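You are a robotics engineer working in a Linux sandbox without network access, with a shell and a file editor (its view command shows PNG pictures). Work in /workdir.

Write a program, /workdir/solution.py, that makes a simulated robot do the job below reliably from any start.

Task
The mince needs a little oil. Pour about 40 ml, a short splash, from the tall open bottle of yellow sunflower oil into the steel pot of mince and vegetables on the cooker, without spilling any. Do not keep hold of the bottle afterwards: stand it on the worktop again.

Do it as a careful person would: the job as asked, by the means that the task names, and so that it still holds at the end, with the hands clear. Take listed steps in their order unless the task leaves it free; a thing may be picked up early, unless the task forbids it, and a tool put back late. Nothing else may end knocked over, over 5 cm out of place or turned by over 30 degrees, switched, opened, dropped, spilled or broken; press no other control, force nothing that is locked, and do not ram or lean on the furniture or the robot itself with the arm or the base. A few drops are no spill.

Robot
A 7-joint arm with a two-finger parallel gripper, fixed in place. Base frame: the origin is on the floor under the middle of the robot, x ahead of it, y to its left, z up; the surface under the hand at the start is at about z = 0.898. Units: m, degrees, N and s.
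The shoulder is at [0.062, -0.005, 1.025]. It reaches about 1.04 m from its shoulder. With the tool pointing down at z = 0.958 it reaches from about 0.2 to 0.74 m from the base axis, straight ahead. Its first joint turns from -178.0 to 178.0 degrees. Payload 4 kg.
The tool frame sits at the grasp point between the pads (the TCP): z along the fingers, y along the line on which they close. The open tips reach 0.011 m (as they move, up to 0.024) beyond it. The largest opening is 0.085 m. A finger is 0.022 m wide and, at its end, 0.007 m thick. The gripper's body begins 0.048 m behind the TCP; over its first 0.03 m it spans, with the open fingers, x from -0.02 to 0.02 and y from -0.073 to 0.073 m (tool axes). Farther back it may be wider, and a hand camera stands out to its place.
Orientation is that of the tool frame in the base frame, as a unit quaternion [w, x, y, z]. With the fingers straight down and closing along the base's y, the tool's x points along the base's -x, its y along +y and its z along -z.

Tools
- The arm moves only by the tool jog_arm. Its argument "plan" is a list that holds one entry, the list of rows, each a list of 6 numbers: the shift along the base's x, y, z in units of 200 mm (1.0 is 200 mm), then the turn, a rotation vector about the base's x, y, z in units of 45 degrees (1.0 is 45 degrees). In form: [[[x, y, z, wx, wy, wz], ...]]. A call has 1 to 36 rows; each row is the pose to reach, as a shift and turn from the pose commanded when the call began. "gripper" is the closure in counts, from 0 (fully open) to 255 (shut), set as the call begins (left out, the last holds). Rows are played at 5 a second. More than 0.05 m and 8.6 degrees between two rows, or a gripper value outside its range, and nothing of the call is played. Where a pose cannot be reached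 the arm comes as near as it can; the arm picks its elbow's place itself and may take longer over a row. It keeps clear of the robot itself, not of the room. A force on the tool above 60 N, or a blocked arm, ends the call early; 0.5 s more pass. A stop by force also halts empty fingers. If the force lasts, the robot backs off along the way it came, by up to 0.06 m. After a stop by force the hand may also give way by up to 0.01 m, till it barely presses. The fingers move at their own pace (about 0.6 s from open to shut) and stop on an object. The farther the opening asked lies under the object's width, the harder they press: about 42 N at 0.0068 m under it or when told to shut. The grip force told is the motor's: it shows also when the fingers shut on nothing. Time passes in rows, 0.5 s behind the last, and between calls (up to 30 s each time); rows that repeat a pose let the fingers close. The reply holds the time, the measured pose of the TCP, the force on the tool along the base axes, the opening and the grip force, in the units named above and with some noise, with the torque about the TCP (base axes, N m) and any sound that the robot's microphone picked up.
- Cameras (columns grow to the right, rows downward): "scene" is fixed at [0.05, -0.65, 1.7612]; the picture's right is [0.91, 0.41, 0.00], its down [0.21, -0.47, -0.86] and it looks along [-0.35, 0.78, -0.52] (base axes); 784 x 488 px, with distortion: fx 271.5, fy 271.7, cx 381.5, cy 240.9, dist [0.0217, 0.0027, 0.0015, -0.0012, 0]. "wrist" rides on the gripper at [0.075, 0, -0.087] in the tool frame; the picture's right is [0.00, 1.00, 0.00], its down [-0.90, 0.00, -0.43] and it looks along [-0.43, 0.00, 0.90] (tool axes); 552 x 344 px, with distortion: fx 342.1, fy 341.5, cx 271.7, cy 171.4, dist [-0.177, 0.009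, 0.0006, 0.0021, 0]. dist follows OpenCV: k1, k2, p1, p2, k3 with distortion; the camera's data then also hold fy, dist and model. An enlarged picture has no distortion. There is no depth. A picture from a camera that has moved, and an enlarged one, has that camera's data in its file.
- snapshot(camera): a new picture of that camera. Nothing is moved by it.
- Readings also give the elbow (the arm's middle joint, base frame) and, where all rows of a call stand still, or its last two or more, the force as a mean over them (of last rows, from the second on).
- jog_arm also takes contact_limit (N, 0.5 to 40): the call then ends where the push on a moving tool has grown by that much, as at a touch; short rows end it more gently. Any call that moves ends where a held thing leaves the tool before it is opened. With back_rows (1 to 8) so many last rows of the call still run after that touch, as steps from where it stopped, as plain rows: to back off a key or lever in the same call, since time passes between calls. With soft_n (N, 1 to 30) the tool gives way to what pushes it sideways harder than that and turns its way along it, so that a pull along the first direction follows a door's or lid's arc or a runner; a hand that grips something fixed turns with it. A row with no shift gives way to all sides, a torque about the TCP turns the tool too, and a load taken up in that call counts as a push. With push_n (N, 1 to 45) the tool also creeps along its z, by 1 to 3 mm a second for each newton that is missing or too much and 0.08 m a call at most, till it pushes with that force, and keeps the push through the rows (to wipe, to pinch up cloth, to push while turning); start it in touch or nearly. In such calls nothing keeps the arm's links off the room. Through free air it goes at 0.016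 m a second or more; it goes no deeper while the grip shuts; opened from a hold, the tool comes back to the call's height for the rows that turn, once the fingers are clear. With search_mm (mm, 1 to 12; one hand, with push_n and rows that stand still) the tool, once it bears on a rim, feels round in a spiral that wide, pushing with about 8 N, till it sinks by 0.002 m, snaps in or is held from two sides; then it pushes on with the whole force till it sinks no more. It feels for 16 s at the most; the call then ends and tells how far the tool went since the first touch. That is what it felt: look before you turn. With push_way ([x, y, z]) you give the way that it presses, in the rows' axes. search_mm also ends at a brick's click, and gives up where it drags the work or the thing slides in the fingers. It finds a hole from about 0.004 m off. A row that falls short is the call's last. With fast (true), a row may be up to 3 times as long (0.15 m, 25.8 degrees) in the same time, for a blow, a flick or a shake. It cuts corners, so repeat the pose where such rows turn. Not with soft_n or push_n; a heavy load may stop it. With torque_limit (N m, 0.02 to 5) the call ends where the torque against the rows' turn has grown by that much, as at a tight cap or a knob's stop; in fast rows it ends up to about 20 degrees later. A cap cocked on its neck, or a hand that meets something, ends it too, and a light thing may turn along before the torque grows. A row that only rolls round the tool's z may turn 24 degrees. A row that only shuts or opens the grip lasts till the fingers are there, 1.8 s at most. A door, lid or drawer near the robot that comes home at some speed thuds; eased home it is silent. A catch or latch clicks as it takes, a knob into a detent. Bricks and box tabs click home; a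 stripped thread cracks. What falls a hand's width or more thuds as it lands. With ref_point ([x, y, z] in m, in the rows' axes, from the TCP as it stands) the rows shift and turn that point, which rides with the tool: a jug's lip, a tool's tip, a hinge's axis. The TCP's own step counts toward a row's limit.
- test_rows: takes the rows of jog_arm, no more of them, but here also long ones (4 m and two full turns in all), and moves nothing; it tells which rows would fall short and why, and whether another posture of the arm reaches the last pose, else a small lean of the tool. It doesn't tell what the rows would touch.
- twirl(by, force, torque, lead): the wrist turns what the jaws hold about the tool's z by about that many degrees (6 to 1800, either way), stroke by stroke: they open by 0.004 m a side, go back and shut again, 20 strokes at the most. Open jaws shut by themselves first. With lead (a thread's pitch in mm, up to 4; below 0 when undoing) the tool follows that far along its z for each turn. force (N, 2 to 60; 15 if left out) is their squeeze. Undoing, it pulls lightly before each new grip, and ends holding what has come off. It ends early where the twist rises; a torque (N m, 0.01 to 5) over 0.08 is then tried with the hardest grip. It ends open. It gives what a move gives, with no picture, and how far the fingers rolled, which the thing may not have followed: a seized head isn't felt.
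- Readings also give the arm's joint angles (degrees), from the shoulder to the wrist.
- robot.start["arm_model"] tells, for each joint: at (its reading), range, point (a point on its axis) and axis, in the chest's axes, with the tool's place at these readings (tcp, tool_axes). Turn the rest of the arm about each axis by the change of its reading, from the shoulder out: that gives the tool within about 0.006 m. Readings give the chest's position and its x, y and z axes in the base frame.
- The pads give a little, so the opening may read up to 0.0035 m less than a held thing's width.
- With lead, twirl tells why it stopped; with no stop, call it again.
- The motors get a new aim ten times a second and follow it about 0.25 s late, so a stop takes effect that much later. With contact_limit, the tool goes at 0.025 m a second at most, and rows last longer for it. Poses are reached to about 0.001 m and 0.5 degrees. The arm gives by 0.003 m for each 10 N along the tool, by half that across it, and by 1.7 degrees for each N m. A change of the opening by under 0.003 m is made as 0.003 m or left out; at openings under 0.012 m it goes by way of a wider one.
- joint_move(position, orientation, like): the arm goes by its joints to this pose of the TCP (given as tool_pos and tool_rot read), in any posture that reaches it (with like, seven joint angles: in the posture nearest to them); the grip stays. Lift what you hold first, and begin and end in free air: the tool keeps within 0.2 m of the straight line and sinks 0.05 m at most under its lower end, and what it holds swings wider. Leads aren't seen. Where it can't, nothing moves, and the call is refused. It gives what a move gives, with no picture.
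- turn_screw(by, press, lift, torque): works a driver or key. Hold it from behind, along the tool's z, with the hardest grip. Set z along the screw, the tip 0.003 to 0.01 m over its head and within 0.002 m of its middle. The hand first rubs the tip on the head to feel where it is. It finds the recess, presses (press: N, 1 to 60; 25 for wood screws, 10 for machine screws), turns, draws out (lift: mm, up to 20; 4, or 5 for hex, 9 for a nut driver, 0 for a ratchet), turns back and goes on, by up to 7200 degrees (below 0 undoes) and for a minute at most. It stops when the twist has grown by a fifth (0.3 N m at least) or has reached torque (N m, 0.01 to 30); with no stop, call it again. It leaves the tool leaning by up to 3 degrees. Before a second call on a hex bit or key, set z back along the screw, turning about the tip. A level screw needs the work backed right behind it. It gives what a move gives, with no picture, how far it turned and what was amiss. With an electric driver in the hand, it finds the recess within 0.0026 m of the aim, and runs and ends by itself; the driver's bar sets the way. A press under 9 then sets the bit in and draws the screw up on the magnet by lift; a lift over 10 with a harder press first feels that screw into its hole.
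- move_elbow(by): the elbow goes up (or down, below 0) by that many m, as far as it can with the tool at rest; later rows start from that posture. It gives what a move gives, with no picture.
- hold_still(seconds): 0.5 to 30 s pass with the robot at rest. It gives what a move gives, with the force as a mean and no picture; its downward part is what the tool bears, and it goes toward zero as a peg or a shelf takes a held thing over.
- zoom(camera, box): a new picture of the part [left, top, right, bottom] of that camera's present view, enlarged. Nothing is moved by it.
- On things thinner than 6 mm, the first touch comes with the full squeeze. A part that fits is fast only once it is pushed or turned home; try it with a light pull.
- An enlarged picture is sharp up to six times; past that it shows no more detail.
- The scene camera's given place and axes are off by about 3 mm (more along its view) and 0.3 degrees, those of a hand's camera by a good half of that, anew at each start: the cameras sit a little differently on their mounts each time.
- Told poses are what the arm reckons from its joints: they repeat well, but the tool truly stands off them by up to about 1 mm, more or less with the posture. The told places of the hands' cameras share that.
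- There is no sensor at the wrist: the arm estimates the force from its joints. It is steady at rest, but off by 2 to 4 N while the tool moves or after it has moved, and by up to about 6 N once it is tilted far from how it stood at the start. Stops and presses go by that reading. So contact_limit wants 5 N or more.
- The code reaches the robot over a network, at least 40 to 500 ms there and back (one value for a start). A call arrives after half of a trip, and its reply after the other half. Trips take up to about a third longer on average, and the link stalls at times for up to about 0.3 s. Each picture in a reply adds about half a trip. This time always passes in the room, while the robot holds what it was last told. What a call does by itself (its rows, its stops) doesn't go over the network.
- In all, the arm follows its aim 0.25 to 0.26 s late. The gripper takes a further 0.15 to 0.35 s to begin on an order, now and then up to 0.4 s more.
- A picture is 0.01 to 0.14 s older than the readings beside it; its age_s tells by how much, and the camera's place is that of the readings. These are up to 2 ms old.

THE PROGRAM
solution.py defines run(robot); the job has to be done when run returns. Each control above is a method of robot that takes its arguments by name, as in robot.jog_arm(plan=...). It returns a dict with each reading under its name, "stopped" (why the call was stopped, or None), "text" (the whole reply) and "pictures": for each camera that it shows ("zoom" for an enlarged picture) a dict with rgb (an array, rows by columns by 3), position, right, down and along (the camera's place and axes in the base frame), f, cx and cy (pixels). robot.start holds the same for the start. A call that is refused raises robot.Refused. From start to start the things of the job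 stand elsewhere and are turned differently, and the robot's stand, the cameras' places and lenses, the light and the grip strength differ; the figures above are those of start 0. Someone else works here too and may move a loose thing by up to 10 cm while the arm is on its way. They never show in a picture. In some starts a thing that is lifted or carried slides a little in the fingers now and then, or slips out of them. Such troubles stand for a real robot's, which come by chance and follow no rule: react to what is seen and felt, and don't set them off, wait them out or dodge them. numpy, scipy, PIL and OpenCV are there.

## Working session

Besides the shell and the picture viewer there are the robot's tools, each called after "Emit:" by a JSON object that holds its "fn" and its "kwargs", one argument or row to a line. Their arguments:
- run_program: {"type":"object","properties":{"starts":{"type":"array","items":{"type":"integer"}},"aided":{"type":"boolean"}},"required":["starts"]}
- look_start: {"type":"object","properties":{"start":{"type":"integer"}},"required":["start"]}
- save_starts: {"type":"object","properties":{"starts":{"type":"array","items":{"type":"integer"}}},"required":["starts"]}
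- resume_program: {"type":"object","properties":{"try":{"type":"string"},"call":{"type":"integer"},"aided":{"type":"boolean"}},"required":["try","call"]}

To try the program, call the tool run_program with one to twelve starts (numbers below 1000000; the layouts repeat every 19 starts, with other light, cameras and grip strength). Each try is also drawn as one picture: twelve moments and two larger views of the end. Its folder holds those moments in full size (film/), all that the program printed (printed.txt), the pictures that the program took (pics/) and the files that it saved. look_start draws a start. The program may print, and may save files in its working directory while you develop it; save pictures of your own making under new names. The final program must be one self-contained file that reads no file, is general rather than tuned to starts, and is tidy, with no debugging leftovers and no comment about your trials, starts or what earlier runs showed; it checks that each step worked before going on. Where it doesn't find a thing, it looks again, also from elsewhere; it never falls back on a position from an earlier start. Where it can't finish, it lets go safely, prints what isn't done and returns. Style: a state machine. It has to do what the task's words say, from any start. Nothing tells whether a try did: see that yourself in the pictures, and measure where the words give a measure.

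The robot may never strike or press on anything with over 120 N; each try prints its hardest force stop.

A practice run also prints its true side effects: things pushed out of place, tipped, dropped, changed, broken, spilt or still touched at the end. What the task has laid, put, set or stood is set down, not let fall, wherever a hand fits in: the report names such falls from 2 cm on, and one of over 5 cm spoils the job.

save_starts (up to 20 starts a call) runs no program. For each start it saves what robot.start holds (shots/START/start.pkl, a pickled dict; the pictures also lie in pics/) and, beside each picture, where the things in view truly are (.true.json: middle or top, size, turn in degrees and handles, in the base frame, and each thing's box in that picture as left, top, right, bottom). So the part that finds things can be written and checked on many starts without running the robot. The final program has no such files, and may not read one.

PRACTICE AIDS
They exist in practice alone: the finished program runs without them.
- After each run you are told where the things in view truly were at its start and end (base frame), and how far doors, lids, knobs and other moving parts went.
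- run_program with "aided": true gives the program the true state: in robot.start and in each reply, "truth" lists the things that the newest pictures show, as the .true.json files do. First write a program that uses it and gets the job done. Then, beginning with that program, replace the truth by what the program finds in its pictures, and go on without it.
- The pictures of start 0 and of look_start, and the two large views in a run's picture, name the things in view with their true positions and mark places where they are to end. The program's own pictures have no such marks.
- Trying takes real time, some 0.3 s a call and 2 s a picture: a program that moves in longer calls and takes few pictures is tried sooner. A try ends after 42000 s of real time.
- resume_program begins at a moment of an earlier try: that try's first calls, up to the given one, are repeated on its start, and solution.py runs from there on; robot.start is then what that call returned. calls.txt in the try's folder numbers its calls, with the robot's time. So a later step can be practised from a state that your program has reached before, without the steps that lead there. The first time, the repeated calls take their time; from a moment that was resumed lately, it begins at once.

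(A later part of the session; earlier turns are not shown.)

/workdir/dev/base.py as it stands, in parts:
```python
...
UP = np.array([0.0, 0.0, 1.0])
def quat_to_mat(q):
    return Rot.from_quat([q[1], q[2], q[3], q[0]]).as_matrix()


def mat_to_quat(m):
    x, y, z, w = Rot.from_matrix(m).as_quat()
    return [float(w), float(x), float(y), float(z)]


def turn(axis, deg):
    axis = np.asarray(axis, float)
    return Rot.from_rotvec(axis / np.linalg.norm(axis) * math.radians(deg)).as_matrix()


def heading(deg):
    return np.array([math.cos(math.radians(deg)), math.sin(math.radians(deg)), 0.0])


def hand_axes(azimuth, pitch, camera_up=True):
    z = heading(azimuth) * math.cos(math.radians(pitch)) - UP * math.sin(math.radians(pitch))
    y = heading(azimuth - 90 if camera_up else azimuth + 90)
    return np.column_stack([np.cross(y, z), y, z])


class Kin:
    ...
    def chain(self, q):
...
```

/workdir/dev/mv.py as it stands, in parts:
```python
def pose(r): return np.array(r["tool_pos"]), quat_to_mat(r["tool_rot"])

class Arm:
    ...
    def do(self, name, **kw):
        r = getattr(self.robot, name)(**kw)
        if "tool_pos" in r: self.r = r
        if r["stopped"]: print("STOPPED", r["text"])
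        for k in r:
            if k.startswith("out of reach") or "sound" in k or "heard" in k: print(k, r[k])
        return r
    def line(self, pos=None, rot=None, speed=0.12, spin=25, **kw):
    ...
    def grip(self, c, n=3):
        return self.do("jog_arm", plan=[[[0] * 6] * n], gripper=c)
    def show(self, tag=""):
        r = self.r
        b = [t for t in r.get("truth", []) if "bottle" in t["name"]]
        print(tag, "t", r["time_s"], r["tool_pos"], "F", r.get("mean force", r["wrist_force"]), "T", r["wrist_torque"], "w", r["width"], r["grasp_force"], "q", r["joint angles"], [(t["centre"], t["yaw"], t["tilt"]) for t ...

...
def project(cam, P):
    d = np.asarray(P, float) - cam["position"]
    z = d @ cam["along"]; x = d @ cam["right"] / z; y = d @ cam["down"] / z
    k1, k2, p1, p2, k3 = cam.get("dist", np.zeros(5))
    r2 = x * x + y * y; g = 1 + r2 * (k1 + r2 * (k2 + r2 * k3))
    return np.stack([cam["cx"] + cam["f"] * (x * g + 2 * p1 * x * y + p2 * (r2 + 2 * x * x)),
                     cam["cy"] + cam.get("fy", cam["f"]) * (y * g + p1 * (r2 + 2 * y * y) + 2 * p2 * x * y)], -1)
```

View /workdir/v.png

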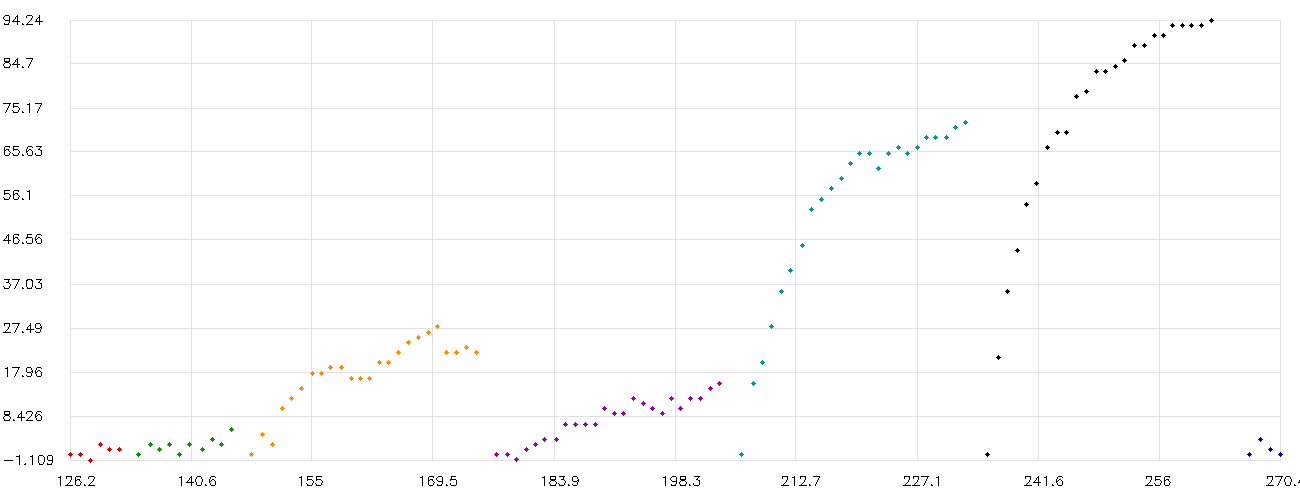

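View /workdir/v2.png

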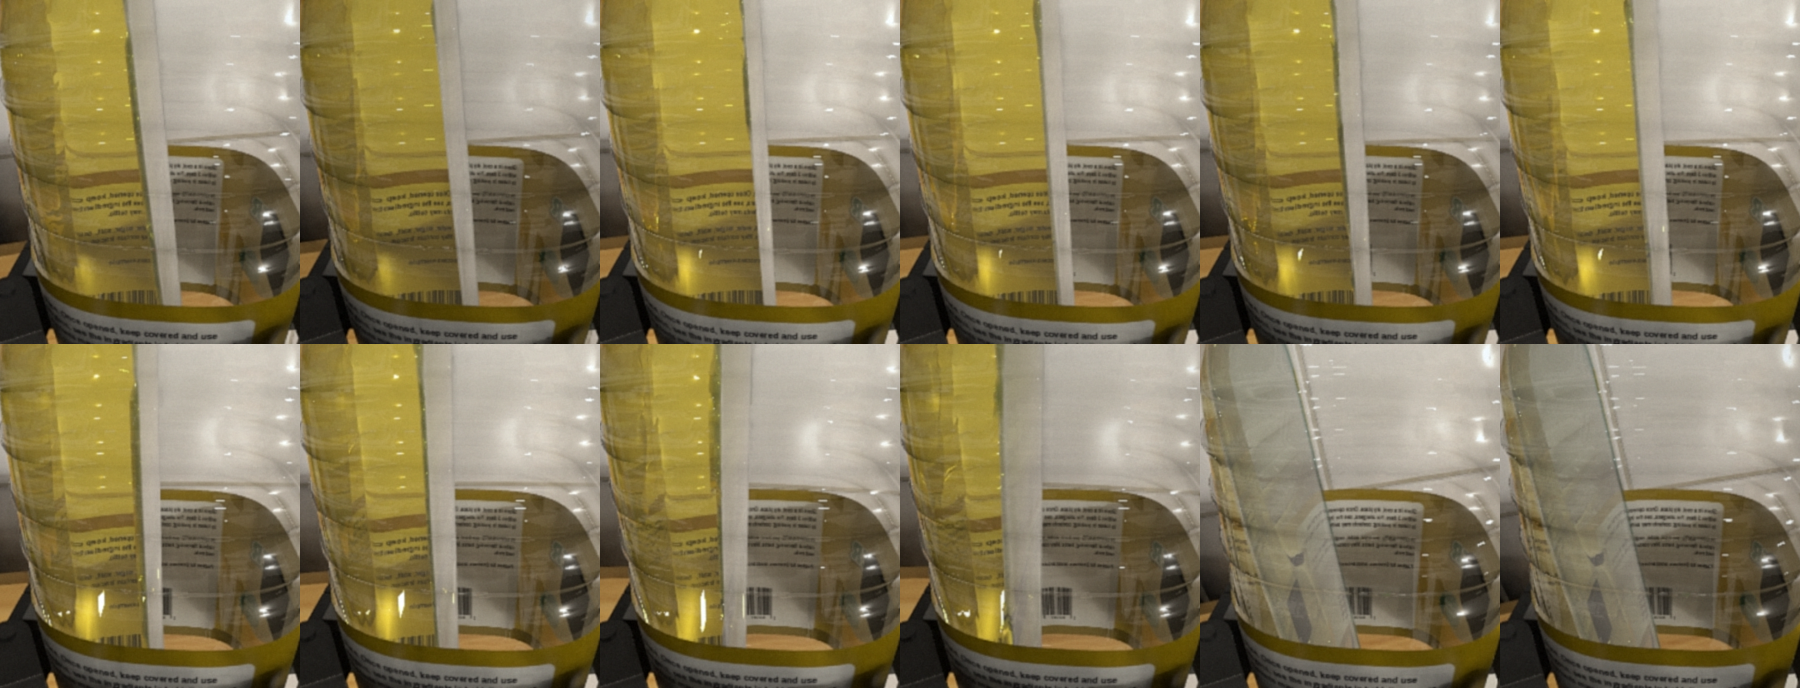

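```bash
cd /workdir/dev; cat > ws.py <<'E'
from base import *; from lay import L
k=Kin(L[0]['start'])
def solve6(pos,rot,q0):
    q0=np.array(q0,float); idx=[0,1,3,4,5,6]
    def f(x):
        q=q0.copy(); q[idx]=x; p,R,_,_=k.chain(q)
        return np.r_[p-pos,0.3*Rot.from_matrix(R@rot.T).as_rotvec()]
    r=least_squares(f,q0[idx]); q=q0.copy(); q[idx]=r.x
    return q if r.cost<1e-7 else None
for b in ([0.33,0.1],[0.414,0.074],[0.473,0.005],[0.5,-0.15],[0.605,0.152],[0.62,-0.17],[0.754,-0.167],[0.82,-0.24]):
    print(b)
    for az in (0,15,30,45,60,75,90,105):
        s=''
        for back,z in ((0,1.01),(0.075,1.01),(0.18,1.12),(0.18,1.34)):
            p=np.r_[b,z]-heading(az)*back
            q=solve6(p,hand_axes(az,0),[-40,40,0,100,80,-90,-40])
            s+='  |  '+('%4d %4d %4d %4d'%(q[0],q[3],q[4],q[5]) if q is not None else '        --         ')
        print('  az %3d'%az,s)
print('survey')
for p,az,pitch in (([.42,-.28,1.38],55,20),([.40,-.25,1.38],50,22),([.45,.33,1.40],50,35),([.45,.1,1.40],-20,35)):
    print(p,np.round(solve6(np.array(p),hand_axes(az,pitch),[-40,20,0,70,80,-70,-40])))
E
python3 ws.py
```

```text
[0.33, 0.1]
  az   0   |   -67  183   87  -67  |   -40  197   48  -60  |   -24  217   25 -106  |   -24  243   54 -149
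  az  15   |          --           |          --           |     7  211    7 -103  |     7  239   22 -161
  az  30   |          --           |  -124  174  118  -29  |    43  212  -14 -104  |  -136  119  142 -158
  az  45   |   -67  168  103  -72  |   -90  158  131  -67  |  -107  139  150 -107  |  -107  114  122 -146
  az  60   |   -55  152  114  -81  |   -71  144  131  -83  |   -85  127  142 -111  |   -85  105  115 -141
  az  75   |   -46  139  121  -87  |   -58  130  132  -93  |   -69  113  138 -116  |   -69   93  112 -140
  az  90   |   -37  126  127  -94  |   -46  117  135 -101  |   -55   99  137 -123  |   -55   79  108 -143
  az 105   |   -29  115  133 -102  |   -36  104  138 -109  |   -43   83  135 -131  |   -43   63  100 -147
[0.414, 0.074]
  az   0   |          --           |          --           |   -28  203   28  -97  |   -28  234   65 -148
  az  15   |          --           |          --           |    24  199   -9  -95  |    24  232  -38 -164
  az  30   |   -43  171   83 -104  |   -80  170   99  -71  |  -112  151  141  -99  |  -112  122  110 -139
  az  45   |   -47  153   92  -89  |   -67  150  111  -83  |   -88  136  131 -104  |   -88  112  107 -130
  az  60   |   -44  138  104  -89  |   -58  133  118  -90  |   -72  120  128 -110  |   -72   99  106 -130
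  az  75   |   -39  124  114  -94  |   -49  117  123  -98  |   -60  102  127 -117  |   -60   82  103 -133
  az  90   |   -33  110  122 -101  |   -41  101  128 -107  |   -49   83  126 -126  |   -49   62   97 -139
  az 105   |   -27   97  128 -109  |   -33   85  131 -117  |   -39   62  123 -136  |   -39   36   81 -144
[0.473, 0.005]
  az   0   |          --           |          --           |    -2  189    2  -85  |    -2  229   24 -173
  az  15   |   -33  166   60 -120  |          --           |  -116  159  131  -93  |  -116  126  101 -130
  az  30   |   -46  151   77  -94  |   -67  152   96  -87  |   -92  142  121  -99  |   -92  116  101 -120
  az  45   |   -47  136   92  -89  |   -62  134  107  -90  |   -79  123  120 -105  |   -79  102  102 -121
  az  60   |   -45  121  105  -93  |   -56  116  115  -97  |   -68  103  121 -113  |   -68   84  101 -126
  az  75   |   -41  107  114 -100  |   -49   99  121 -105  |   -58   82  120 -122  |   -58   61   95 -133
  az  90   |   -36   92  121 -109  |   -42   81  124 -116  |   -49   58  116 -133  |   -49   30   79 -138
  az 105   |   -30   78  127 -119  |   -35   62  126 -127  |   -41   23   98 -145  |          --         
[0.5, -0.15]
  az   0   |   -49  153   51 -104  |   -70  160   73 -101  |  -108  156  108  -92  |  -108  124   94 -108
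  az  15   |   -58  139   73  -91  |   -74  142   89  -90  |   -96  135  110  -97  |   -96  111   97 -110
  az  30   |   -60  125   90  -90  |   -72  123  102  -92  |   -87  114  113 -104  |   -87   94   99 -116
  az  45   |   -59  109  103  -95  |   -68  105  111  -99  |   -79   92  115 -113  |   -79   72   97 -123
  az  60   |   -55   94  112 -103  |   -62   85  117 -109  |   -71   67  113 -124  |   -71   43   87 -131
  az  75   |   -51   77  118 -113  |   -56   64  119 -121  |   -63   33  102 -137  |          --         
  az  90   |   -46   60  121 -125  |   -50   39  116 -134  |          --           |          --         
  az 105   |   -40   42  122 -138  |          --           |          --           |          --         
[0.605, 0.152]
  az   0   |    32  138  -32  -92  |    43  149  -44 -101  |  -109  204  109  -86  |    69  124   95   70
  az  15   |    15  142    0  -97  |    16  156   -1 -117  |    18  170   -3  -94  |    18  130  -28   -6
  az  30   |     0  138   30  -93  |   -11  149   42 -102  |   -37  156   68  -87  |   -37  125   84  -68
  az  45   |   -11  128   56  -86  |   -23  134   68  -89  |   -44  135   89  -89  |   -44  112   89  -89
  az  60   |   -16  114   77  -85  |   -27  116   87  -89  |   -42  112  100  -96  |   -42   92   93 -101
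  az  75   |   -17   98   92  -91  |   -26   96   99  -95  |   -37   87  105 -106  |   -37   67   93 -112
  az  90   |   -16   79  102 -100  |   -23   73  106 -106  |   -31   56  104 -118  |   -31   27   83 -121
  az 105   |   -13   58  107 -112  |   -18   44  106 -119  |          --           |          --         
[0.62, -0.17]
  az   0   |   -34  134   34  -88  |   -44  144   44  -97  |   -67  151   68  -85  |   -67  122   83  -68
  az  15   |   -43  123   59  -84  |   -55  129   70  -88  |   -73  130   88  -89  |   -73  107   89  -88
  az  30   |   -48  108   79  -85  |   -58  110   88  -89  |   -71  106   99  -97  |   -71   86   93 -101
  az  45   |   -48   91   93  -92  |   -57   89   99  -96  |   -67   80  104 -107  |   -67   59   92 -112
  az  60   |   -47   72  102 -102  |   -53   64  105 -108  |   -62   45  101 -120  |          --         
  az  75   |   -44   48  105 -115  |   -49   29  102 -122  |          --           |          --         
  az  90   |          --           |          --           |          --           |          --         
  az 105   |          --           |          --           |          --           |          --         
[0.754, -0.167]
  az   0   |   -23  112   24  -72  |   -28  125   28  -81  |   -39  138   41  -74  |   -39  113   68  -43
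  az  15   |   -32  102   50  -72  |   -39  112   56  -78  |   -53  119   71  -79  |   -53   98   82  -69
  az  30   |   -37   87   71  -76  |   -45   93   77  -81  |   -56   95   87  -87  |   -56   75   89  -86
  az  45   |   -39   67   86  -85  |   -46   68   90  -90  |   -55   63   95  -99  |   -55   38   89 -100
  az  60   |   -39   39   93  -98  |   -45   31   95 -104  |          --           |          --         
  az  75   |          --           |          --           |          --           |          --         
  az  90   |          --           |          --           |          --           |          --         
  az 105   |          --           |          --           |          --           |          --         
[0.82, -0.24]
  az   0   |   -28   93   32  -61  |   -32  106   35  -70  |   -41  120   45  -68  |   -41   99   70  -45
  az  15   |   -34   81   57  -65  |   -41   91   61  -72  |   -52  100   72  -75  |   -52   81   84  -67
  az  30   |   -38   62   76  -73  |   -45   69   80  -79  |   -55   72   87  -86  |   -55   49   89  -85
  az  45   |   -40   30   88  -85  |   -46   31   90  -91  |   -54   20   90  -99  |          --         
  az  60   |          --           |          --           |          --           |          --         
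  az  75   |          --           |          --           |          --           |          --         
  az  90   |          --           |          --           |          --           |          --         
  az 105   |          --           |          --           |          --           |          --         
survey
[0.42, -0.28, 1.38] [ -70.   40.    0.   23.   95. -129. -108.]
[0.4, -0.25, 1.38] [ -72.   28.    0.   44.  104. -126.  -97.]
[0.45, 0.33, 1.4] [  31.   -3.    0.   68.  162.  -63. -160.]
[0.45, 0.1, 1.4] [  51.   -6.    0.   71.  231.  -90. -239.]
```

```bash
cd /workdir/dev; cat > ws2.py <<'E'
from base import *; from lay import L,U,V
exec(open('mv.py').read())
k=Kin(L[0]['start'])
def swivel_best(p,R):
    # analytic: best |j6| over elbow swivel within +-50 deg of up
    S=np.array([.062,0,1.025]); W=p-R[:,2]*0.3095; d=np.linalg.norm(W-S); a,b=.4208,.3143
    if not .27<d<.715: return 999,d
    n=(W-S)/d; x=(a*a-b*b+d*d)/(2*d); h=math.sqrt(a*a-x*x); e1=UP-n*n[2]; e1/=np.linalg.norm(e1); e2=np.cross(n,e1)
    out=[]
    for s in (0,20,-20):
        E=S+n*x+h*(e1*math.cos(math.radians(s))+e2*math.sin(math.radians(s)))
        out.append(math.degrees(math.acos((W-E)@R[:,2]/b)))
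    return out[0],d
B=np.array([l['b'] for l in L.values()]); B=np.vstack([B+d for d in ([0,0,0],.1*U,-.1*U,.1*V)]); B[:,2]=1.01
res=[]
for x in np.arange(.2,.5,.04):
  for y in np.arange(-.36,.1,.04):
    for z in (1.36,1.42,1.48):
      for az in range(-10,80,10):
        for pitch in (10,15,20,25,30,35,40):
            R=hand_axes(az,pitch);p=np.array([x,y,z]); j6,d=swivel_best(p,R)
            if not 35<j6<105: continue
            cam=dict(position=p+R@[.075,0,-.087],right=R[:,1],down=R@[-.902,0,-.431],along=R@[-.431,0,.902],f=342,cx=272,cy=172,dist=[-.177,.009,0,0,0])
            uv=project(cam,B); ok=(uv[:,0]>30)&(uv[:,0]<520)&(uv[:,1]>30)&((uv[:,1]<210)|((abs(uv[:,0]-272)<90)&(uv[:,1]<320)))
            dd=B-cam['position']; el=np.degrees(np.arctan2(-dd[:,2],np.hypot(dd[:,0],dd[:,1])))
            res.append((ok.mean()-np.percentile(el,90)/300,ok.mean(),x,y,z,az,pitch,j6,d,el.max()))
res.sort(reverse=True)
for r in res[:15]: print(np.round(r,2))
E
python3 ws2.py
```

```text
[7.8000e-01 1.0000e+00 3.2000e-01 8.0000e-02 1.3600e+00 0.0000e+00
 3.5000e+01 1.0265e+02 5.2000e-01 7.9830e+01]
[7.700e-01 1.000e+00 3.200e-01 8.000e-02 1.360e+00 1.000e+01 4.000e+01
 8.564e+01 5.400e-01 8.026e+01]
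[7.700e-01 1.000e+00 3.200e-01 4.000e-02 1.360e+00 2.000e+01 4.000e+01
 9.689e+01 5.400e-01 7.687e+01]
[7.700e-01 1.000e+00 3.200e-01 4.000e-02 1.360e+00 1.000e+01 4.000e+01
 7.639e+01 5.300e-01 7.691e+01]
[7.600e-01 1.000e+00 3.200e-01 4.000e-02 1.420e+00 1.000e+01 3.500e+01
 8.454e+01 5.700e-01 7.731e+01]
[7.600e-01 1.000e+00 3.200e-01 8.000e-02 1.420e+00 1.000e+01 4.000e+01
 9.369e+01 6.000e-01 8.136e+01]
[7.600e-01 1.000e+00 3.200e-01 4.000e-02 1.420e+00 1.000e+01 4.000e+01
 8.580e+01 5.900e-01 7.837e+01]
[7.6000e-01 1.0000e+00 3.2000e-01 4.0000e-02 1.4200e+00 0.0000e+00
 4.0000e+01 1.0049e+02 6.0000e-01 7.8460e+01]
[7.6000e-01 9.9000e-01 3.2000e-01 4.0000e-02 1.3600e+00 0.0000e+00
 3.5000e+01 1.0236e+02 5.1000e-01 7.5870e+01]
[7.600e-01 9.900e-01 3.200e-01 4.000e-02 1.360e+00 1.000e+01 3.500e+01
 7.661e+01 5.100e-01 7.573e+01]
[7.600e-01 9.900e-01 3.200e-01 8.000e-02 1.360e+00 0.000e+00 4.000e+01
 9.895e+01 5.400e-01 8.057e+01]
[7.600e-01 1.000e+00 3.600e-01 8.000e-02 1.360e+00 0.000e+00 4.000e+01
 8.441e+01 5.400e-01 8.252e+01]
[7.600e-01 1.000e+00 3.200e-01 4.000e-02 1.480e+00 1.000e+01 4.000e+01
 9.675e+01 6.500e-01 7.954e+01]
[7.500e-01 1.000e+00 3.600e-01 4.000e-02 1.420e+00 1.000e+01 4.000e+01
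 8.231e+01 6.000e-01 8.218e+01]
[ 7.5000e-01  9.7000e-01  3.2000e-01 -4.0000e-02  1.3600e+00  1.0000e+01
  4.0000e+01  1.0406e+02  5.4000e-01  7.3420e+01]
```

```bash
cd /workdir/dev; cat > fit1.py <<'E'
import json,numpy as np
from scipy.optimize import least_squares
L=np.array(json.load(open('../runs/006_start11/flow.json')))
t=L[:,1];th=L[:,-1];seg=np.cumsum(np.r_[0,np.diff(L[:,0])!=0])
T=[t[0]-5];H=[th[0]]
for s in np.unique(seg):
    i=np.where(seg==s)[0]
    e=t[i[0]]-1.17
    if s: T+=[e-0.7,e-0.25];H+=[H[-1],np.median(th[i])]
    T.append(t[i[-1]]);H.append(H[-1])
tt=np.arange(T[0],T[-1],.05);hh=np.interp(tt,T,H)
def sim(th0,S,k,n):
    P=0;out=[]
    for h in hh:
        E=S*(h-th0)-P
        if E>0:P+=.05*k*(E/50)**n
        out.append(P)
    return np.array(out)
def res(x,nfix=None,col=4,lag=.4):
    P=sim(x[0],x[1],x[2],nfix or x[3]); r=L[:,col]/0.00902-np.interp(t-lag,tt,P)
    for s in np.unique(seg): r[seg==s]-=r[seg==s].mean()
    return r
for n in (1,1.5,2,2.5,None):
    r=least_squares(res,[86,36,5,1.5],args=(n,)); print(n,r.x.round(2),np.std(r.fun).round(2),sim(*r.x[:3],n or r.x[3])[-1])
d=(L[:,7]-L[:,4])/0.00902; P=sim(*r.x); Q=np.interp(t-.2,tt,np.gradient(P,tt)); print('inst-mean lag',np.polyfit(Q,d,1),d.std())
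for c in (2,3):
    for lagn in (1,2,4,8,16):
        dd=np.concatenate([L[seg==s,c][lagn:]-L[seg==s,c][:-lagn] for s in np.unique(seg) if (seg==s).sum()>lagn])/.00902
        print(c,lagn,(dd**2).mean().round(1),end=' | ')
    print()
E
python3 fit1.py
```

```text
1 [86.46 36.01  7.55  1.5 ] 2.03 237.7348234722555
1.5 [86.44 40.    6.16  1.5 ] 1.81 258.1793562243616
2 [86.31 42.49  4.    1.5 ] 1.88 270.3706471512482
2.5 [86.13 44.21  2.23  1.5 ] 1.98 278.4712392839548
None [86.44 39.91  6.23  1.48] 1.81 257.6883097737696
inst-mean lag [0.51597643 0.78281976] 12.111727198653577
2 1 3.8 | 2 2 6.4 | 2 4 10.2 | 2 8 17.5 | 2 16 28.6 | 
3 1 4.4 | 3 2 6.3 | 3 4 12.3 | 3 8 27.9 | 3 16 36.3 | /workdir/dev/fit1.py:16: RuntimeWarning: overflow encountered in scalar power
  if E>0:P+=.05*k*(E/50)**n
/workdir/dev/fit1.py:21: RuntimeWarning: invalid value encountered in subtract
  for s in np.unique(seg): r[seg==s]-=r[seg==s].mean()
```

```bash
cd /workdir/dev; cat > gauge.py <<'E'

class Gauge:
    """Particle filter for the volume poured, from the tilt and the weight lost while the arm is still."""
    N_PER_ML = 0.92 * 9.81e-3

    def __init__(self, now, tilt, onset_low, onset_high, count=20000):
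        self.rng = np.random.default_rng(0)
        self.time, self.tilt = now, tilt
        self.onset = self.rng.uniform(onset_low, onset_high, count)
        self.per_deg = 40.0 * np.exp(self.rng.normal(0, 0.08, count))
        self.k = 6.2 * np.exp(self.rng.normal(0, 0.12, count))
        self.poured = np.zeros(count)
        self.offset = None
        self.variance = 0.0

    def excess(self, tilt=None):
        return self.per_deg * ((self.tilt if tilt is None else tilt) - self.onset) - self.poured

    def flow(self, tilt=None):
        return self.k * (np.maximum(self.excess(tilt), 0) / 50) ** 1.5

    def advance(self, until, tilt=None):
        span = until - self.time
        if span <= 0:
            return
        tilt = self.tilt if tilt is None else tilt
        steps = math.ceil(span / 0.1)
        for i in range(steps):
            at = self.tilt + (tilt - self.tilt) * (i + 0.5) / steps
            self.poured += np.minimum(self.flow(at), 60) * span / steps
        n = len(self.onset)
        jolt = self.rng.random(n) < 0.01 * span
        self.onset += self.rng.normal(0, 1, n) * np.where(jolt, 0.6, 0.015 * math.sqrt(span))
        self.variance += 2.2 * span
        self.time, self.tilt = until, tilt

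    def moved(self, begin, end, tilt):
        self.advance(begin)
        self.advance(end, tilt)
        self.offset = None

    def weigh(self, when, force):
        self.advance(when)
        gap = force / self.N_PER_ML - self.poured
        if self.offset is None:
            self.offset, self.variance = gap, 9.0
            return
        total = self.variance + 1.5
        miss = gap - self.offset
        weight = (1 + miss ** 2 / total / 8) ** -4.5
        self.offset += miss * self.variance / total
        self.variance *= 1.5 / total
        n = len(weight)
        keep = np.searchsorted(np.cumsum(weight) / weight.sum(), (np.arange(n) + self.rng.random()) / n).clip(0, n - 1)
        for name in ("onset", "per_deg", "k", "poured", "offset"):
            setattr(self, name, getattr(self, name)[keep])
E
cat > e6.py <<'E'

def run(robot):
    import json
    s = robot.start; a = Arm(robot); shots = []; log = []
    truth = {t["name"]: t for t in s["truth"]}
    do0 = a.do
    def do(name, **kw):
        r = do0(name, **kw)
        for t in r.get("truth", []):
            if "bottle" in t["name"] or "pot" in t["name"]: truth[t["name"]] = t
        b = truth["sunflower oil bottle"]
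        log.append(dict(call=name, t=a.r["time_s"], pos=a.r["tool_pos"], rot=a.r["tool_rot"], f=a.r.get("mean force"), w=a.r["width"], g=a.r["grasp_force"], q=a.r["joint angles"], b=b["centre"], yaw=b["yaw"], tilt=b["tilt"], pot=truth["steel pot"]["centre"]))
        return r
    a.do = do
    def bottle(): b = truth["sunflower oil bottle"]; return np.array(b["centre"]), b["yaw"]
    def shot(tag, cam="wrist", box=None):
        r = a.do("zoom", camera=cam, box=box) if box else a.do("snapshot", camera=cam)
        p = list(r["pictures"].values())[0]
        shots.append(dict(tag=tag, cam={k: (v.tolist() if hasattr(v, "tolist") else v) for k, v in p.items() if k != "rgb"}, bottle=truth["sunflower oil bottle"], pot=truth["steel pot"], pos=a.r["tool_pos"], rot=a.r["tool_rot"], t=a.r["time_s"]))
        cv2.imwrite(f"s_{len(shots)-1:02d}_{tag}.png", p["rgb"][..., ::-1])
        json.dump(shots, open("shots.json", "w")); json.dump(log, open("log.json", "w"))
        return p
    p, R = pose(a.r)
    az0 = math.degrees(math.atan2(p[1], p[0] - 0.06))
    a.line(np.array([.06, 0, 1.35]) + heading(az0) * 0.29, turn(heading(az0 + 90), -18) @ R); a.show("up")
    a.do("joint_move", position=[0.23, 0.06, 1.36], orientation=mat_to_quat(hand_axes(0, 67, False)), like=[25, -20, 0, 90, 0, 95, 155]); a.show("survey")
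    pic = shot("survey")
    c, yaw = bottle(); uv = project(pic, c - UP * 0.02)
    u = int(np.clip(uv[0], 100, 452)); v = int(np.clip(uv[1], 62, 282))
    shot("surveyzoom", box=[u - 100, v - 62, u + 100, v + 62])
    a.do("joint_move", position=[0.50, -0.15, 1.37], orientation=mat_to_quat(hand_axes(35, 20)), like=[-60, 20, 0, 70, 100, -100, -90]); a.show("ready")
    shot("ready"); shot("scene_ready", "scene")
    for attempt in range(3):
        c, yaw = bottle()
        rel = c[:2] - [0.06, 0]; r = np.hypot(*rel); azb = math.degrees(math.atan2(rel[1], rel[0]))
        want = azb + np.interp(r, [0.3, 0.45, 0.6, 0.72, 0.8], [64, 58, 52, 45, 35])
        az = want + (yaw - want + 22.5) % 45 - 22.5
        print("az", az, "want", want, "diag", round((az - yaw) / 45) % 2)
        R = hand_axes(az, 0); c[2] = 1.01
        a.line(c - heading(az) * 0.11 + UP * 0.24, hand_axes(az, 15)); a.show("above")
        shot("above")
        if np.linalg.norm(bottle()[0][:2] - c[:2]) > 0.01: print("MOVED above"); continue
        a.line(c - heading(az) * 0.12 + UP * 0.04, R); a.show("standoff")
        shot("standoff")
        if np.linalg.norm(bottle()[0][:2] - c[:2]) < 0.01:
            a.line(c - heading(az) * 0.065, R); a.show("near")
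            shot("near")
            if np.linalg.norm(bottle()[0][:2] - c[:2]) < 0.01: break
        print("MOVED low"); a.line(pose(a.r)[0] - heading(az) * 0.03); a.line(pose(a.r)[0] + UP * 0.24, hand_axes(az, 15))
    a.line(c + heading(az) * 0.002, R, speed=0.04); a.do("hold_still", seconds=0.5); a.show("in")
    a.grip(45, 4); a.grip(70, 4); a.show("gripped")
    shot("gripped")
    a.line(c + UP * 0.02, R, speed=0.04); a.line(c + UP * 0.14, R); a.do("hold_still", seconds=2); a.show("lifted")
    shot("lifted"); shot("scene_lifted", "scene")
    pot = np.array(truth["steel pot"]["centre"]); azp = math.degrees(math.atan2(pot[1], pot[0] - 0.06))
    Rp = hand_axes(azp, 0)
    t = pot + heading(azp - 90) * 0.21 + heading(azp) * 0.015; t[2] = 1.15
    a.line(t, Rp); a.do("hold_still", seconds=2); a.show("at pot")
    shot("atpot"); shot("scene_atpot", "scene")
    t[2] = 1.115
    def tilt(): return math.degrees(math.acos(quat_to_mat(a.r["tool_rot"])[2, 0]))
    a.line(t, turn(heading(azp), -66) @ Rp, spin=20); a.show("tilted")
    shot("tilted"); shot("scene_tilted", "scene")
    g = Gauge(a.r["time_s"], tilt(), 66, 100)
    while True:
        for i in range(2 if g.offset is None else 1):
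            a.do("hold_still", seconds=0.5); g.weigh(a.r["time_s"] - 0.5, a.r["mean force"][2])
        P = g.poured.mean(); Q = g.flow().mean(); E = g.excess()
        print("tilt %.2f t %.1f F %.2f P %.1f+-%.1f Q %.1f E %.0f %.0f %.0f" % (g.tilt, g.time, a.r["mean force"][2], P, g.poured.std(), Q, *np.percentile(E, [5, 50, 97])))
        if P + Q * 1.7 >= 40 or g.tilt > 100: break
        step = (40 - P + 35 - np.percentile(E, 97)) / 40
        if step > 0.7 and np.median(E) < 40 - P + 10:
            a.line(t, turn(heading(azp), -(g.tilt + step)) @ Rp)
            g.moved(a.r["time_s"] - 0.7, a.r["time_s"] - 0.25, tilt())
    last = g.tilt
    rows = [[0, 0, 0, *(heading(azp) * d / 45)] for d in (2, 5, 8, 10, 11)]
    a.do("jog_arm", plan=[rows]); T = a.r["time_s"]
    g.moved(T - 1.3, T - 0.7, last - 8)
    print("RESULT onset %.2f poured %.1f +- %.1f k %.2f S %.1f" % (g.onset.mean(), g.poured.mean(), g.poured.std(), g.k.mean(), g.per_deg.mean()))
    t[2] = 1.15
    a.line(t, Rp, spin=20); a.do("hold_still", seconds=4); a.show("upright")
    shot("after")
    a.line(c + UP * 0.14, R); a.line(c + UP * 0.04, R); a.show("over")
    shot("over")
    a.line(c - UP * 0.005, R, speed=0.025, contact_limit=7); a.show("down")
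    a.grip(0, 5); a.show("open")
    shot("open")
    a.line(pose(a.r)[0] - heading(az) * 0.12, speed=0.05); a.show("end")
    a.line(c - heading(az) * 0.11 + UP * 0.24, hand_axes(az, 15))
    shot("end")
E
sed -i 's/print("STOPPED", r\["text"\])/print("STOPPED", r["stopped"])/' mv.py
cat base.py mv.py gauge.py e6.py > ../solution.py
```

```text
(no output)
```

Emit:
{"fn": "run_program", "kwargs": {
  "starts": [0,1,14],
  "aided": true
}}

```text
start 0: the program ran to its end; ended at 149 s after 92 calls; force stops 0; side effects: oil broken; picture: runs/007_start0/film.png
truly, at the start (base frame, m): sunflower oil bottle middle [0.511, -0.051, 1.056], turned -2.0 degrees; steel pot middle [0.613, 0.524, 0.991], turned -105.0 degrees; medium burner cap middle [0.432, 0.335, 0.919], turned -45.0 degrees; pan support middle [0.521, 0.419, 0.918], turned -45.0 degrees; back right burner knob middle [0.331, 0.197, 0.828], turned to 0.0 degrees (shut 0.0, open 170.0); front right burner knob middle [0.384, 0.144, 0.828], turned to 0.0 degrees (shut 0.0, open 170.0); wooden spoon middle [0.564, 0.509, 1.013], turned -20.0 degrees
truly, at the end (base frame, m): sunflower oil bottle middle [0.516, -0.046, 1.056], turned -5.0 degrees; steel pot middle [0.613, 0.524, 0.991], turned -105.0 degrees
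truly, parts that move: back right burner knob turns from 0 (shut) to 170 (open) degrees: 0 at the start, 0 to 0 on the way, 0 at the end; front right burner knob turns from 0 (shut) to 170 (open) degrees: 0 at the start, 0 to 0 on the way, 0 at the end; top drawer slides from 0 (shut) to 475 (open) mm: 0 at the start, 0 to 0 on the way, 0 at the end; second drawer slides from 0 (shut) to 475 (open) mm: 0 at the start, 0 to 0 on the way, 0 at the end; socket switch turns from -7 (shut) to 7 (open) degrees: -7 at the start, -7 to -7 on the way, -7 at the end; second socket switch turns from -7 (shut) to 7 (open) degrees: 7 at the start, 7 to 7 on the way, 7 at the end
, 88.9, 34.0, -38.3, -13.3] [([0.774, 0.386, 1.196], -5.0, 0)]
tilted t 57.5 [0.7682, 0.382, 1.1145] F [2.3, 2.5, -4.7] T [0.39, -0.12, -0.09] w 0.0691 34.3 q [20.7, 42.8, 2.5, 91.3, 32.7, -49.8, 41.3] [([0.744, 0.417, 1.134], 18.0, 66)]
tilt 65.61 t 59.5 F -4.73 P 0.0+-0.0 Q 0.0 E -1330 -699 -57
tilt 69.12 t 62.7 F -4.99 P 0.4+-2.1 Q 0.2 E -1188 -584 24
tilt 70.42 t 66.1 F -4.51 P 0.2+-1.9 Q 0.1 E -1139 -573 7
tilt 72.13 t 69.3 F -5.26 P 0.1+-1.1 Q 0.1 E -1074 -540 2
tilt 73.79 t 73.2 F -4.75 P 0.2+-1.5 Q 0.1 E -1008 -502 7
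tilt 75.59 t 77.2 F -4.56 P 0.1+-1.1 Q 0.1 E -939 -473 1
tilt 77.62 t 80.4 F -4.26 P 0.1+-1.1 Q 0.1 E -862 -430 3
tilt 79.10 t 83.6 F -4.27 P 0.2+-1.6 Q 0.1 E -804 -391 16
tilt 80.81 t 86.8 F -4.95 P 2.7+-6.7 Q 1.0 E -724 -276 57
tilt 80.81 t 87.9 F -4.94 P 1.3+-3.9 Q 0.3 E -733 -316 33
tilt 81.79 t 91.2 F -4.77 P 2.8+-7.8 Q 0.7 E -693 -280 48
tilt 81.79 t 92.3 F -4.78 P 0.3+-2.1 Q 0.1 E -703 -340 12
tilt 83.27 t 95.5 F -3.98 P 0.5+-2.8 Q 0.2 E -644 -304 29
tilt 84.46 t 98.7 F -4.35 P 0.6+-3.2 Q 0.2 E -599 -280 29
tilt 85.72 t 101.9 F -4.26 P 0.5+-2.6 Q 0.2 E -551 -261 24
tilt 87.20 t 105.1 F -3.75 P 0.3+-1.6 Q 0.1 E -496 -235 17
tilt 88.50 t 108.3 F -4.01 P 5.1+-9.0 Q 1.6 E -429 -97 57
tilt 88.50 t 109.4 F -3.96 P 18.8+-10.8 Q 3.7 E -264 38 53
tilt 88.50 t 110.5 F -3.90 P 30.5+-8.7 Q 4.1 E 28 38 49
tilt 88.50 t 111.6 F -3.85 P 37.5+-8.6 Q 3.6 E 27 35 45
RESULT onset 86.69 poured 40.2 +- 9.0 k 6.23 S 40.2
upright t 125.1 [0.7691, 0.3819, 1.1505] F [2.29, 1.83, -3.51] T [0.13, 0.1, -0.04] w 0.0691 33.7 q [7.0, 41.8, -20.2, 88.8, 33.9, -39.0, -13.5] [([0.774, 0.386, 1.197], -5.0, 0)]
over t 134.5 [0.5109, -0.0512, 1.0493] F [1.0, 2.9, -3.2] T [0.21, 0.01, -0.25] w 0.0675 35.5 q [-52.9, 38.8, -4.4, 126.4, 92.7, -87.8, -15.0] [([0.516, -0.047, 1.096], -6.0, 0)]
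STOPPED stopped in row 14: the force on the tool changed by as much as was asked; the commanded pose now lies on the row's line, as far along as the tool got
down t 138.0 [0.5112, -0.0509, 1.0103] F [1.2, 2.3, -2.3] T [0.22, 0.0, -0.06] w 0.0675 35.5 q [-52.8, 45.4, -4.4, 126.0, 93.2, -87.3, -8.8] [([0.517, -0.046, 1.057], -5.0, 0)]
open t 140.0 [0.5112, -0.0509, 1.0102] F [1.36, 2.28, 0.45] T [0.24, -0.03, 0.01] w 0.0853 0.1 q [-52.8, 45.4, -4.4, 126.0, 93.2, -87.2, -8.9] [([0.516, -0.046, 1.056], -5.0, 0)]
end t 144.6 [0.4234, -0.1328, 1.0107] F [2.5, 4.0, -0.1] T [0.52, -0.2, -0.18] w 0.0853 0.1 q [-66.9, 45.8, 2.0, 121.6, 110.6, -95.8, -11.3] [([0.516, -0.046, 1.056], -5.0, 0)]

start 1: the program ran to its end; ended at 156 s after 89 calls; force stops 0; side effects: none; picture: runs/007_start1/film.png
truly, at the start (base frame, m): sunflower oil bottle middle [0.479, 0.107, 1.056], turned 175.0 degrees; steel pot middle [0.577, 0.559, 0.991], turned -105.0 degrees; small burner cap middle [0.194, 0.572, 0.919], turned -45.0 degrees; oven temperature knob middle [0.145, 0.383, 0.828], turned to 0.0 degrees (shut 0.0, open 270.0); back left burner knob middle [0.059, 0.469, 0.828], turned to 0.0 degrees (shut 0.0, open 170.0)
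truly, at the end (base frame, m): sunflower oil bottle middle [0.479, 0.107, 1.056], turned 171.0 degrees; steel pot middle [0.577, 0.559, 0.991], turned -105.0 degrees; jar lid middle [0.834, 0.021, 1.02], turned -85.0 degrees
truly, parts that move: oven temperature knob turns from 0 (shut) to 270 (open) degrees: 0 at the start, 0 to 0 on the way, 0 at the end; back left burner knob turns from 0 (shut) to 170 (open) degrees: 0 at the start, 0 to 0 on the way, 0 at the end; front right burner knob turns from 0 (shut) to 170 (open) degrees: 0 at the start, 0 to 0 on the way, 0 at the end; back right burner knob turns from 0 (shut) to 170 (open) degrees: 0 at the start, 0 to 0 on the way, 0 at the end
[0.479, 0.106, 1.162], 175.0, 0)]
at pot t 57.3 [0.7418, 0.4275, 1.1497] F [0.01, -2.15, -6.04] T [-0.36, 0.17, -0.08] w 0.0725 23.6 q [8.1, 42.7, -24.7, 88.8, 33.5, -37.7, -10.3] [([0.741, 0.426, 1.157], 136.0, 1)]
tilted t 64.0 [0.7409, 0.4275, 1.1146] F [-0.6, -2.1, -7.0] T [-0.07, 0.32, 0.06] w 0.0725 23.4 q [22.1, 42.9, -1.1, 91.1, 33.5, -49.0, 43.0] [([0.735, 0.43, 1.118], 133.0, 66)]
tilt 65.71 t 66.6 F -6.95 P 0.0+-0.0 Q 0.0 E -1326 -696 -53
tilt 69.37 t 70.1 F -6.38 P 0.6+-2.7 Q 0.2 E -1176 -570 31
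tilt 70.15 t 73.7 F -5.74 P 0.6+-3.6 Q 0.1 E -1148 -567 24
tilt 71.34 t 78.0 F -5.84 P 0.7+-4.1 Q 0.2 E -1101 -541 27
tilt 72.65 t 81.6 F -5.61 P 0.2+-1.8 Q 0.1 E -1053 -529 1
tilt 74.60 t 85.2 F -6.23 P 0.3+-1.6 Q 0.1 E -977 -484 14
tilt 75.88 t 88.8 F -5.59 P 0.2+-1.5 Q 0.1 E -929 -467 0
tilt 77.64 t 92.4 F -6.07 P 0.2+-1.3 Q 0.1 E -861 -427 8
tilt 79.51 t 95.9 F -5.24 P 0.9+-3.5 Q 0.3 E -785 -361 39
tilt 80.39 t 99.4 F -5.23 P 0.5+-3.3 Q 0.1 E -755 -361 23
tilt 81.75 t 103.1 F -6.07 P 0.3+-2.0 Q 0.1 E -705 -337 14
tilt 83.59 t 106.6 F -6.37 P 0.5+-2.3 Q 0.2 E -633 -296 27
tilt 84.64 t 110.3 F -5.69 P 0.5+-2.7 Q 0.1 E -594 -279 22
tilt 86.13 t 113.9 F -5.68 P 0.2+-1.5 Q 0.1 E -538 -257 12
tilt 87.62 t 117.5 F -6.57 P 15.7+-14.1 Q 4.1 E -410 42 65
tilt 87.62 t 118.7 F -6.51 P 29.9+-10.6 Q 4.9 E 30 43 56
tilt 87.62 t 119.9 F -6.47 P 33.6+-9.2 Q 3.9 E 28 37 48
RESULT onset 85.86 poured 37.0 +- 9.7 k 6.28 S 40.0
upright t 133.8 [0.7418, 0.4278, 1.1495] F [-0.14, -3.46, -5.98] T [-0.24, 0.2, -0.03] w 0.0725 23.5 q [7.4, 42.9, -26.0, 88.7, 33.5, -37.1, -9.6] [([0.741, 0.426, 1.157], 136.0, 1)]
over t 143.2 [0.4788, 0.1083, 1.0539] F [0.7, 0.2, 7.4] T [-0.57, 0.27, -0.12] w 0.072 22.7 q [-42.4, 47.0, -23.3, 106.6, 116.8, -87.1, -32.8] [([0.479, 0.106, 1.057], 172.0, 1)]
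STOPPED stopped in row 4: the force on the tool changed by as much as was asked; the commanded pose now lies on the row's line, as far along as the tool got
down t 145.3 [0.4792, 0.1077, 1.0538] F [0.8, -1.5, -2.1] T [-0.62, 0.16, -0.06] w 0.072 22.9 q [-42.5, 46.8, -23.2, 106.6, 116.8, -87.0, -33.0] [([0.479, 0.106, 1.057], 171.0, 1)]
open t 147.4 [0.4796, 0.1068, 1.0538] F [0.27, -1.72, 0.99] T [-0.59, 0.23, -0.17] w 0.0848 0.1 q [-42.5, 46.9, -23.2, 106.4, 116.9, -87.1, -33.1] [([0.479, 0.107, 1.056], 171.0, 0)]
end t 152.2 [0.4688, -0.0127, 1.0539] F [0.5, -1.2, 0.5] T [-0.41, 0.39, -0.26] w 0.0848 0.0 q [-51.4, 50.2, -18.6, 94.6, 125.8, -100.5, -37.9] [([0.479, 0.107, 1.056], 171.0, 0)]

start 14: the program ran to its end; ended at 153 s after 87 calls; force stops 0; side effects: oil broken; picture: runs/007_start14/film.png
truly, at the start (base frame, m): sunflower oil bottle middle [0.414, 0.074, 1.056], turned 148.0 degrees; steel pot middle [0.577, 0.559, 0.991], turned -105.0 degrees; medium burner cap middle [0.397, 0.37, 0.919], turned -45.0 degrees; small burner cap middle [0.194, 0.572, 0.919], turned -45.0 degrees; oven temperature knob middle [0.145, 0.383, 0.828], turned to 0.0 degrees (shut 0.0, open 270.0)
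truly, at the end (base frame, m): sunflower oil bottle middle [0.413, 0.075, 1.056], turned 148.0 degrees; steel pot middle [0.577, 0.559, 0.991], turned -105.0 degrees
truly, parts that move: oven temperature knob turns from 0 (shut) to 270 (open) degrees: 0 at the start, 0 to 0 on the way, 0 at the end; front right burner knob turns from 0 (shut) to 170 (open) degrees: 0 at the start, 0 to 0 on the way, 0 at the end; back right burner knob turns from 0 (shut) to 170 (open) degrees: 0 at the start, 0 to 0 on the way, 0 at the end; top drawer slides from 0 (shut) to 475 (open) mm: 0 at the start, 0 to 0 on the way, 0 at the end; socket switch turns from -7 (shut) to 7 (open) degrees: -7 at the start, -7 to -7 on the way, -7 at the end; second socket switch turns from -7 (shut) to 7 (open) degrees: 7 at the start, 7 to 7 on the way, 7 at the end
-27.8] [([0.414, 0.074, 1.195], 148.0, 0)]
at pot t 60.3 [0.7418, 0.428, 1.1494] F [-1.35, -1.69, -5.18] T [-0.26, 0.45, -0.11] w 0.0673 21.9 q [9.6, 42.0, -22.2, 88.8, 33.8, -38.0, -11.7] [([0.741, 0.429, 1.193], 137.0, 1)]
tilted t 66.5 [0.7413, 0.4272, 1.1146] F [-0.5, -2.0, -5.1] T [-0.23, 0.61, -0.1] w 0.0673 22.2 q [23.5, 42.7, 1.1, 91.2, 33.2, -49.2, 41.8] [([0.711, 0.456, 1.132], 138.0, 66)]
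tilt 65.68 t 68.6 F -5.03 P 0.0+-0.0 Q 0.0 E -1327 -697 -54
tilt 68.79 t 71.8 F -3.47 P 0.1+-1.1 Q 0.1 E -1204 -609 0
tilt 70.83 t 75.1 F -4.34 P 0.1+-1.2 Q 0.0 E -1125 -569 -4
tilt 72.70 t 79.0 F -3.75 P 0.2+-1.7 Q 0.1 E -1053 -521 11
tilt 74.38 t 83.1 F -5.64 P 0.2+-1.7 Q 0.1 E -987 -487 10
tilt 75.91 t 86.3 F -3.07 P 0.4+-2.4 Q 0.1 E -927 -451 23
tilt 77.58 t 89.6 F -3.98 P 0.1+-1.1 Q 0.0 E -863 -430 1
tilt 79.18 t 92.8 F -4.92 P 0.2+-1.6 Q 0.1 E -800 -392 15
tilt 80.89 t 96.1 F -4.52 P 0.2+-1.4 Q 0.1 E -736 -359 10
tilt 82.29 t 99.3 F -4.40 P 0.5+-2.3 Q 0.2 E -681 -321 27
tilt 83.51 t 102.5 F -5.38 P 0.4+-2.5 Q 0.1 E -635 -304 23
tilt 85.05 t 105.8 F -4.14 P 0.5+-2.7 Q 0.2 E -575 -269 30
tilt 85.89 t 109.0 F -3.75 P 0.4+-2.7 Q 0.1 E -544 -260 22
tilt 87.34 t 112.3 F -4.83 P 9.1+-12.9 Q 2.6 E -459 -26 64
tilt 87.34 t 113.4 F -4.79 P 18.2+-11.7 Q 3.6 E -328 37 54
tilt 87.34 t 114.5 F -4.73 P 30.3+-9.8 Q 4.0 E 27 38 50
tilt 87.34 t 115.6 F -4.68 P 37.8+-9.8 Q 3.6 E 27 35 46
RESULT onset 85.49 poured 40.6 +- 10.2 k 6.14 S 39.9
upright t 129.2 [0.7408, 0.4273, 1.1506] F [-2.16, -2.12, -3.87] T [-0.38, 0.63, -0.25] w 0.0673 21.7 q [9.6, 42.0, -22.2, 89.2, 33.3, -38.7, -11.7] [([0.74, 0.428, 1.194], 137.0, 0)]
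over t 138.4 [0.4136, 0.074, 1.0497] F [-0.4, -1.8, -4.0] T [-0.41, 0.6, -0.17] w 0.0673 21.8 q [-50.4, 36.5, -7.2, 140.1, 102.9, -86.4, -4.3] [([0.414, 0.075, 1.095], 148.0, 0)]
STOPPED stopped in row 14: the force on the tool changed by as much as was asked; the commanded pose now lies on the row's line, as far along as the tool got
down t 141.9 [0.4142, 0.0739, 1.0113] F [-1.7, 0.0, -3.0] T [-0.34, 0.53, -0.44] w 0.0673 21.5 q [-49.3, 45.0, -5.8, 140.3, 102.8, -85.0, 4.0] [([0.414, 0.075, 1.057], 148.0, 0)]
open t 144.0 [0.4142, 0.0739, 1.0113] F [-2.99, 0.3, 0.15] T [-0.26, 0.53, -0.62] w 0.085 0.1 q [-49.3, 45.1, -5.8, 140.3, 102.7, -84.9, 4.0] [([0.413, 0.075, 1.056], 148.0, 0)]
end t 148.5 [0.3505, -0.0276, 1.0114] F [-2.2, -0.8, 1.3] T [-0.4, 0.55, -0.36] w 0.085 0.0 q [-65.3, 44.6, 1.8, 131.7, 124.3, -93.3, -2.6] [([0.413, 0.075, 1.056], 148.0, 0)]
```

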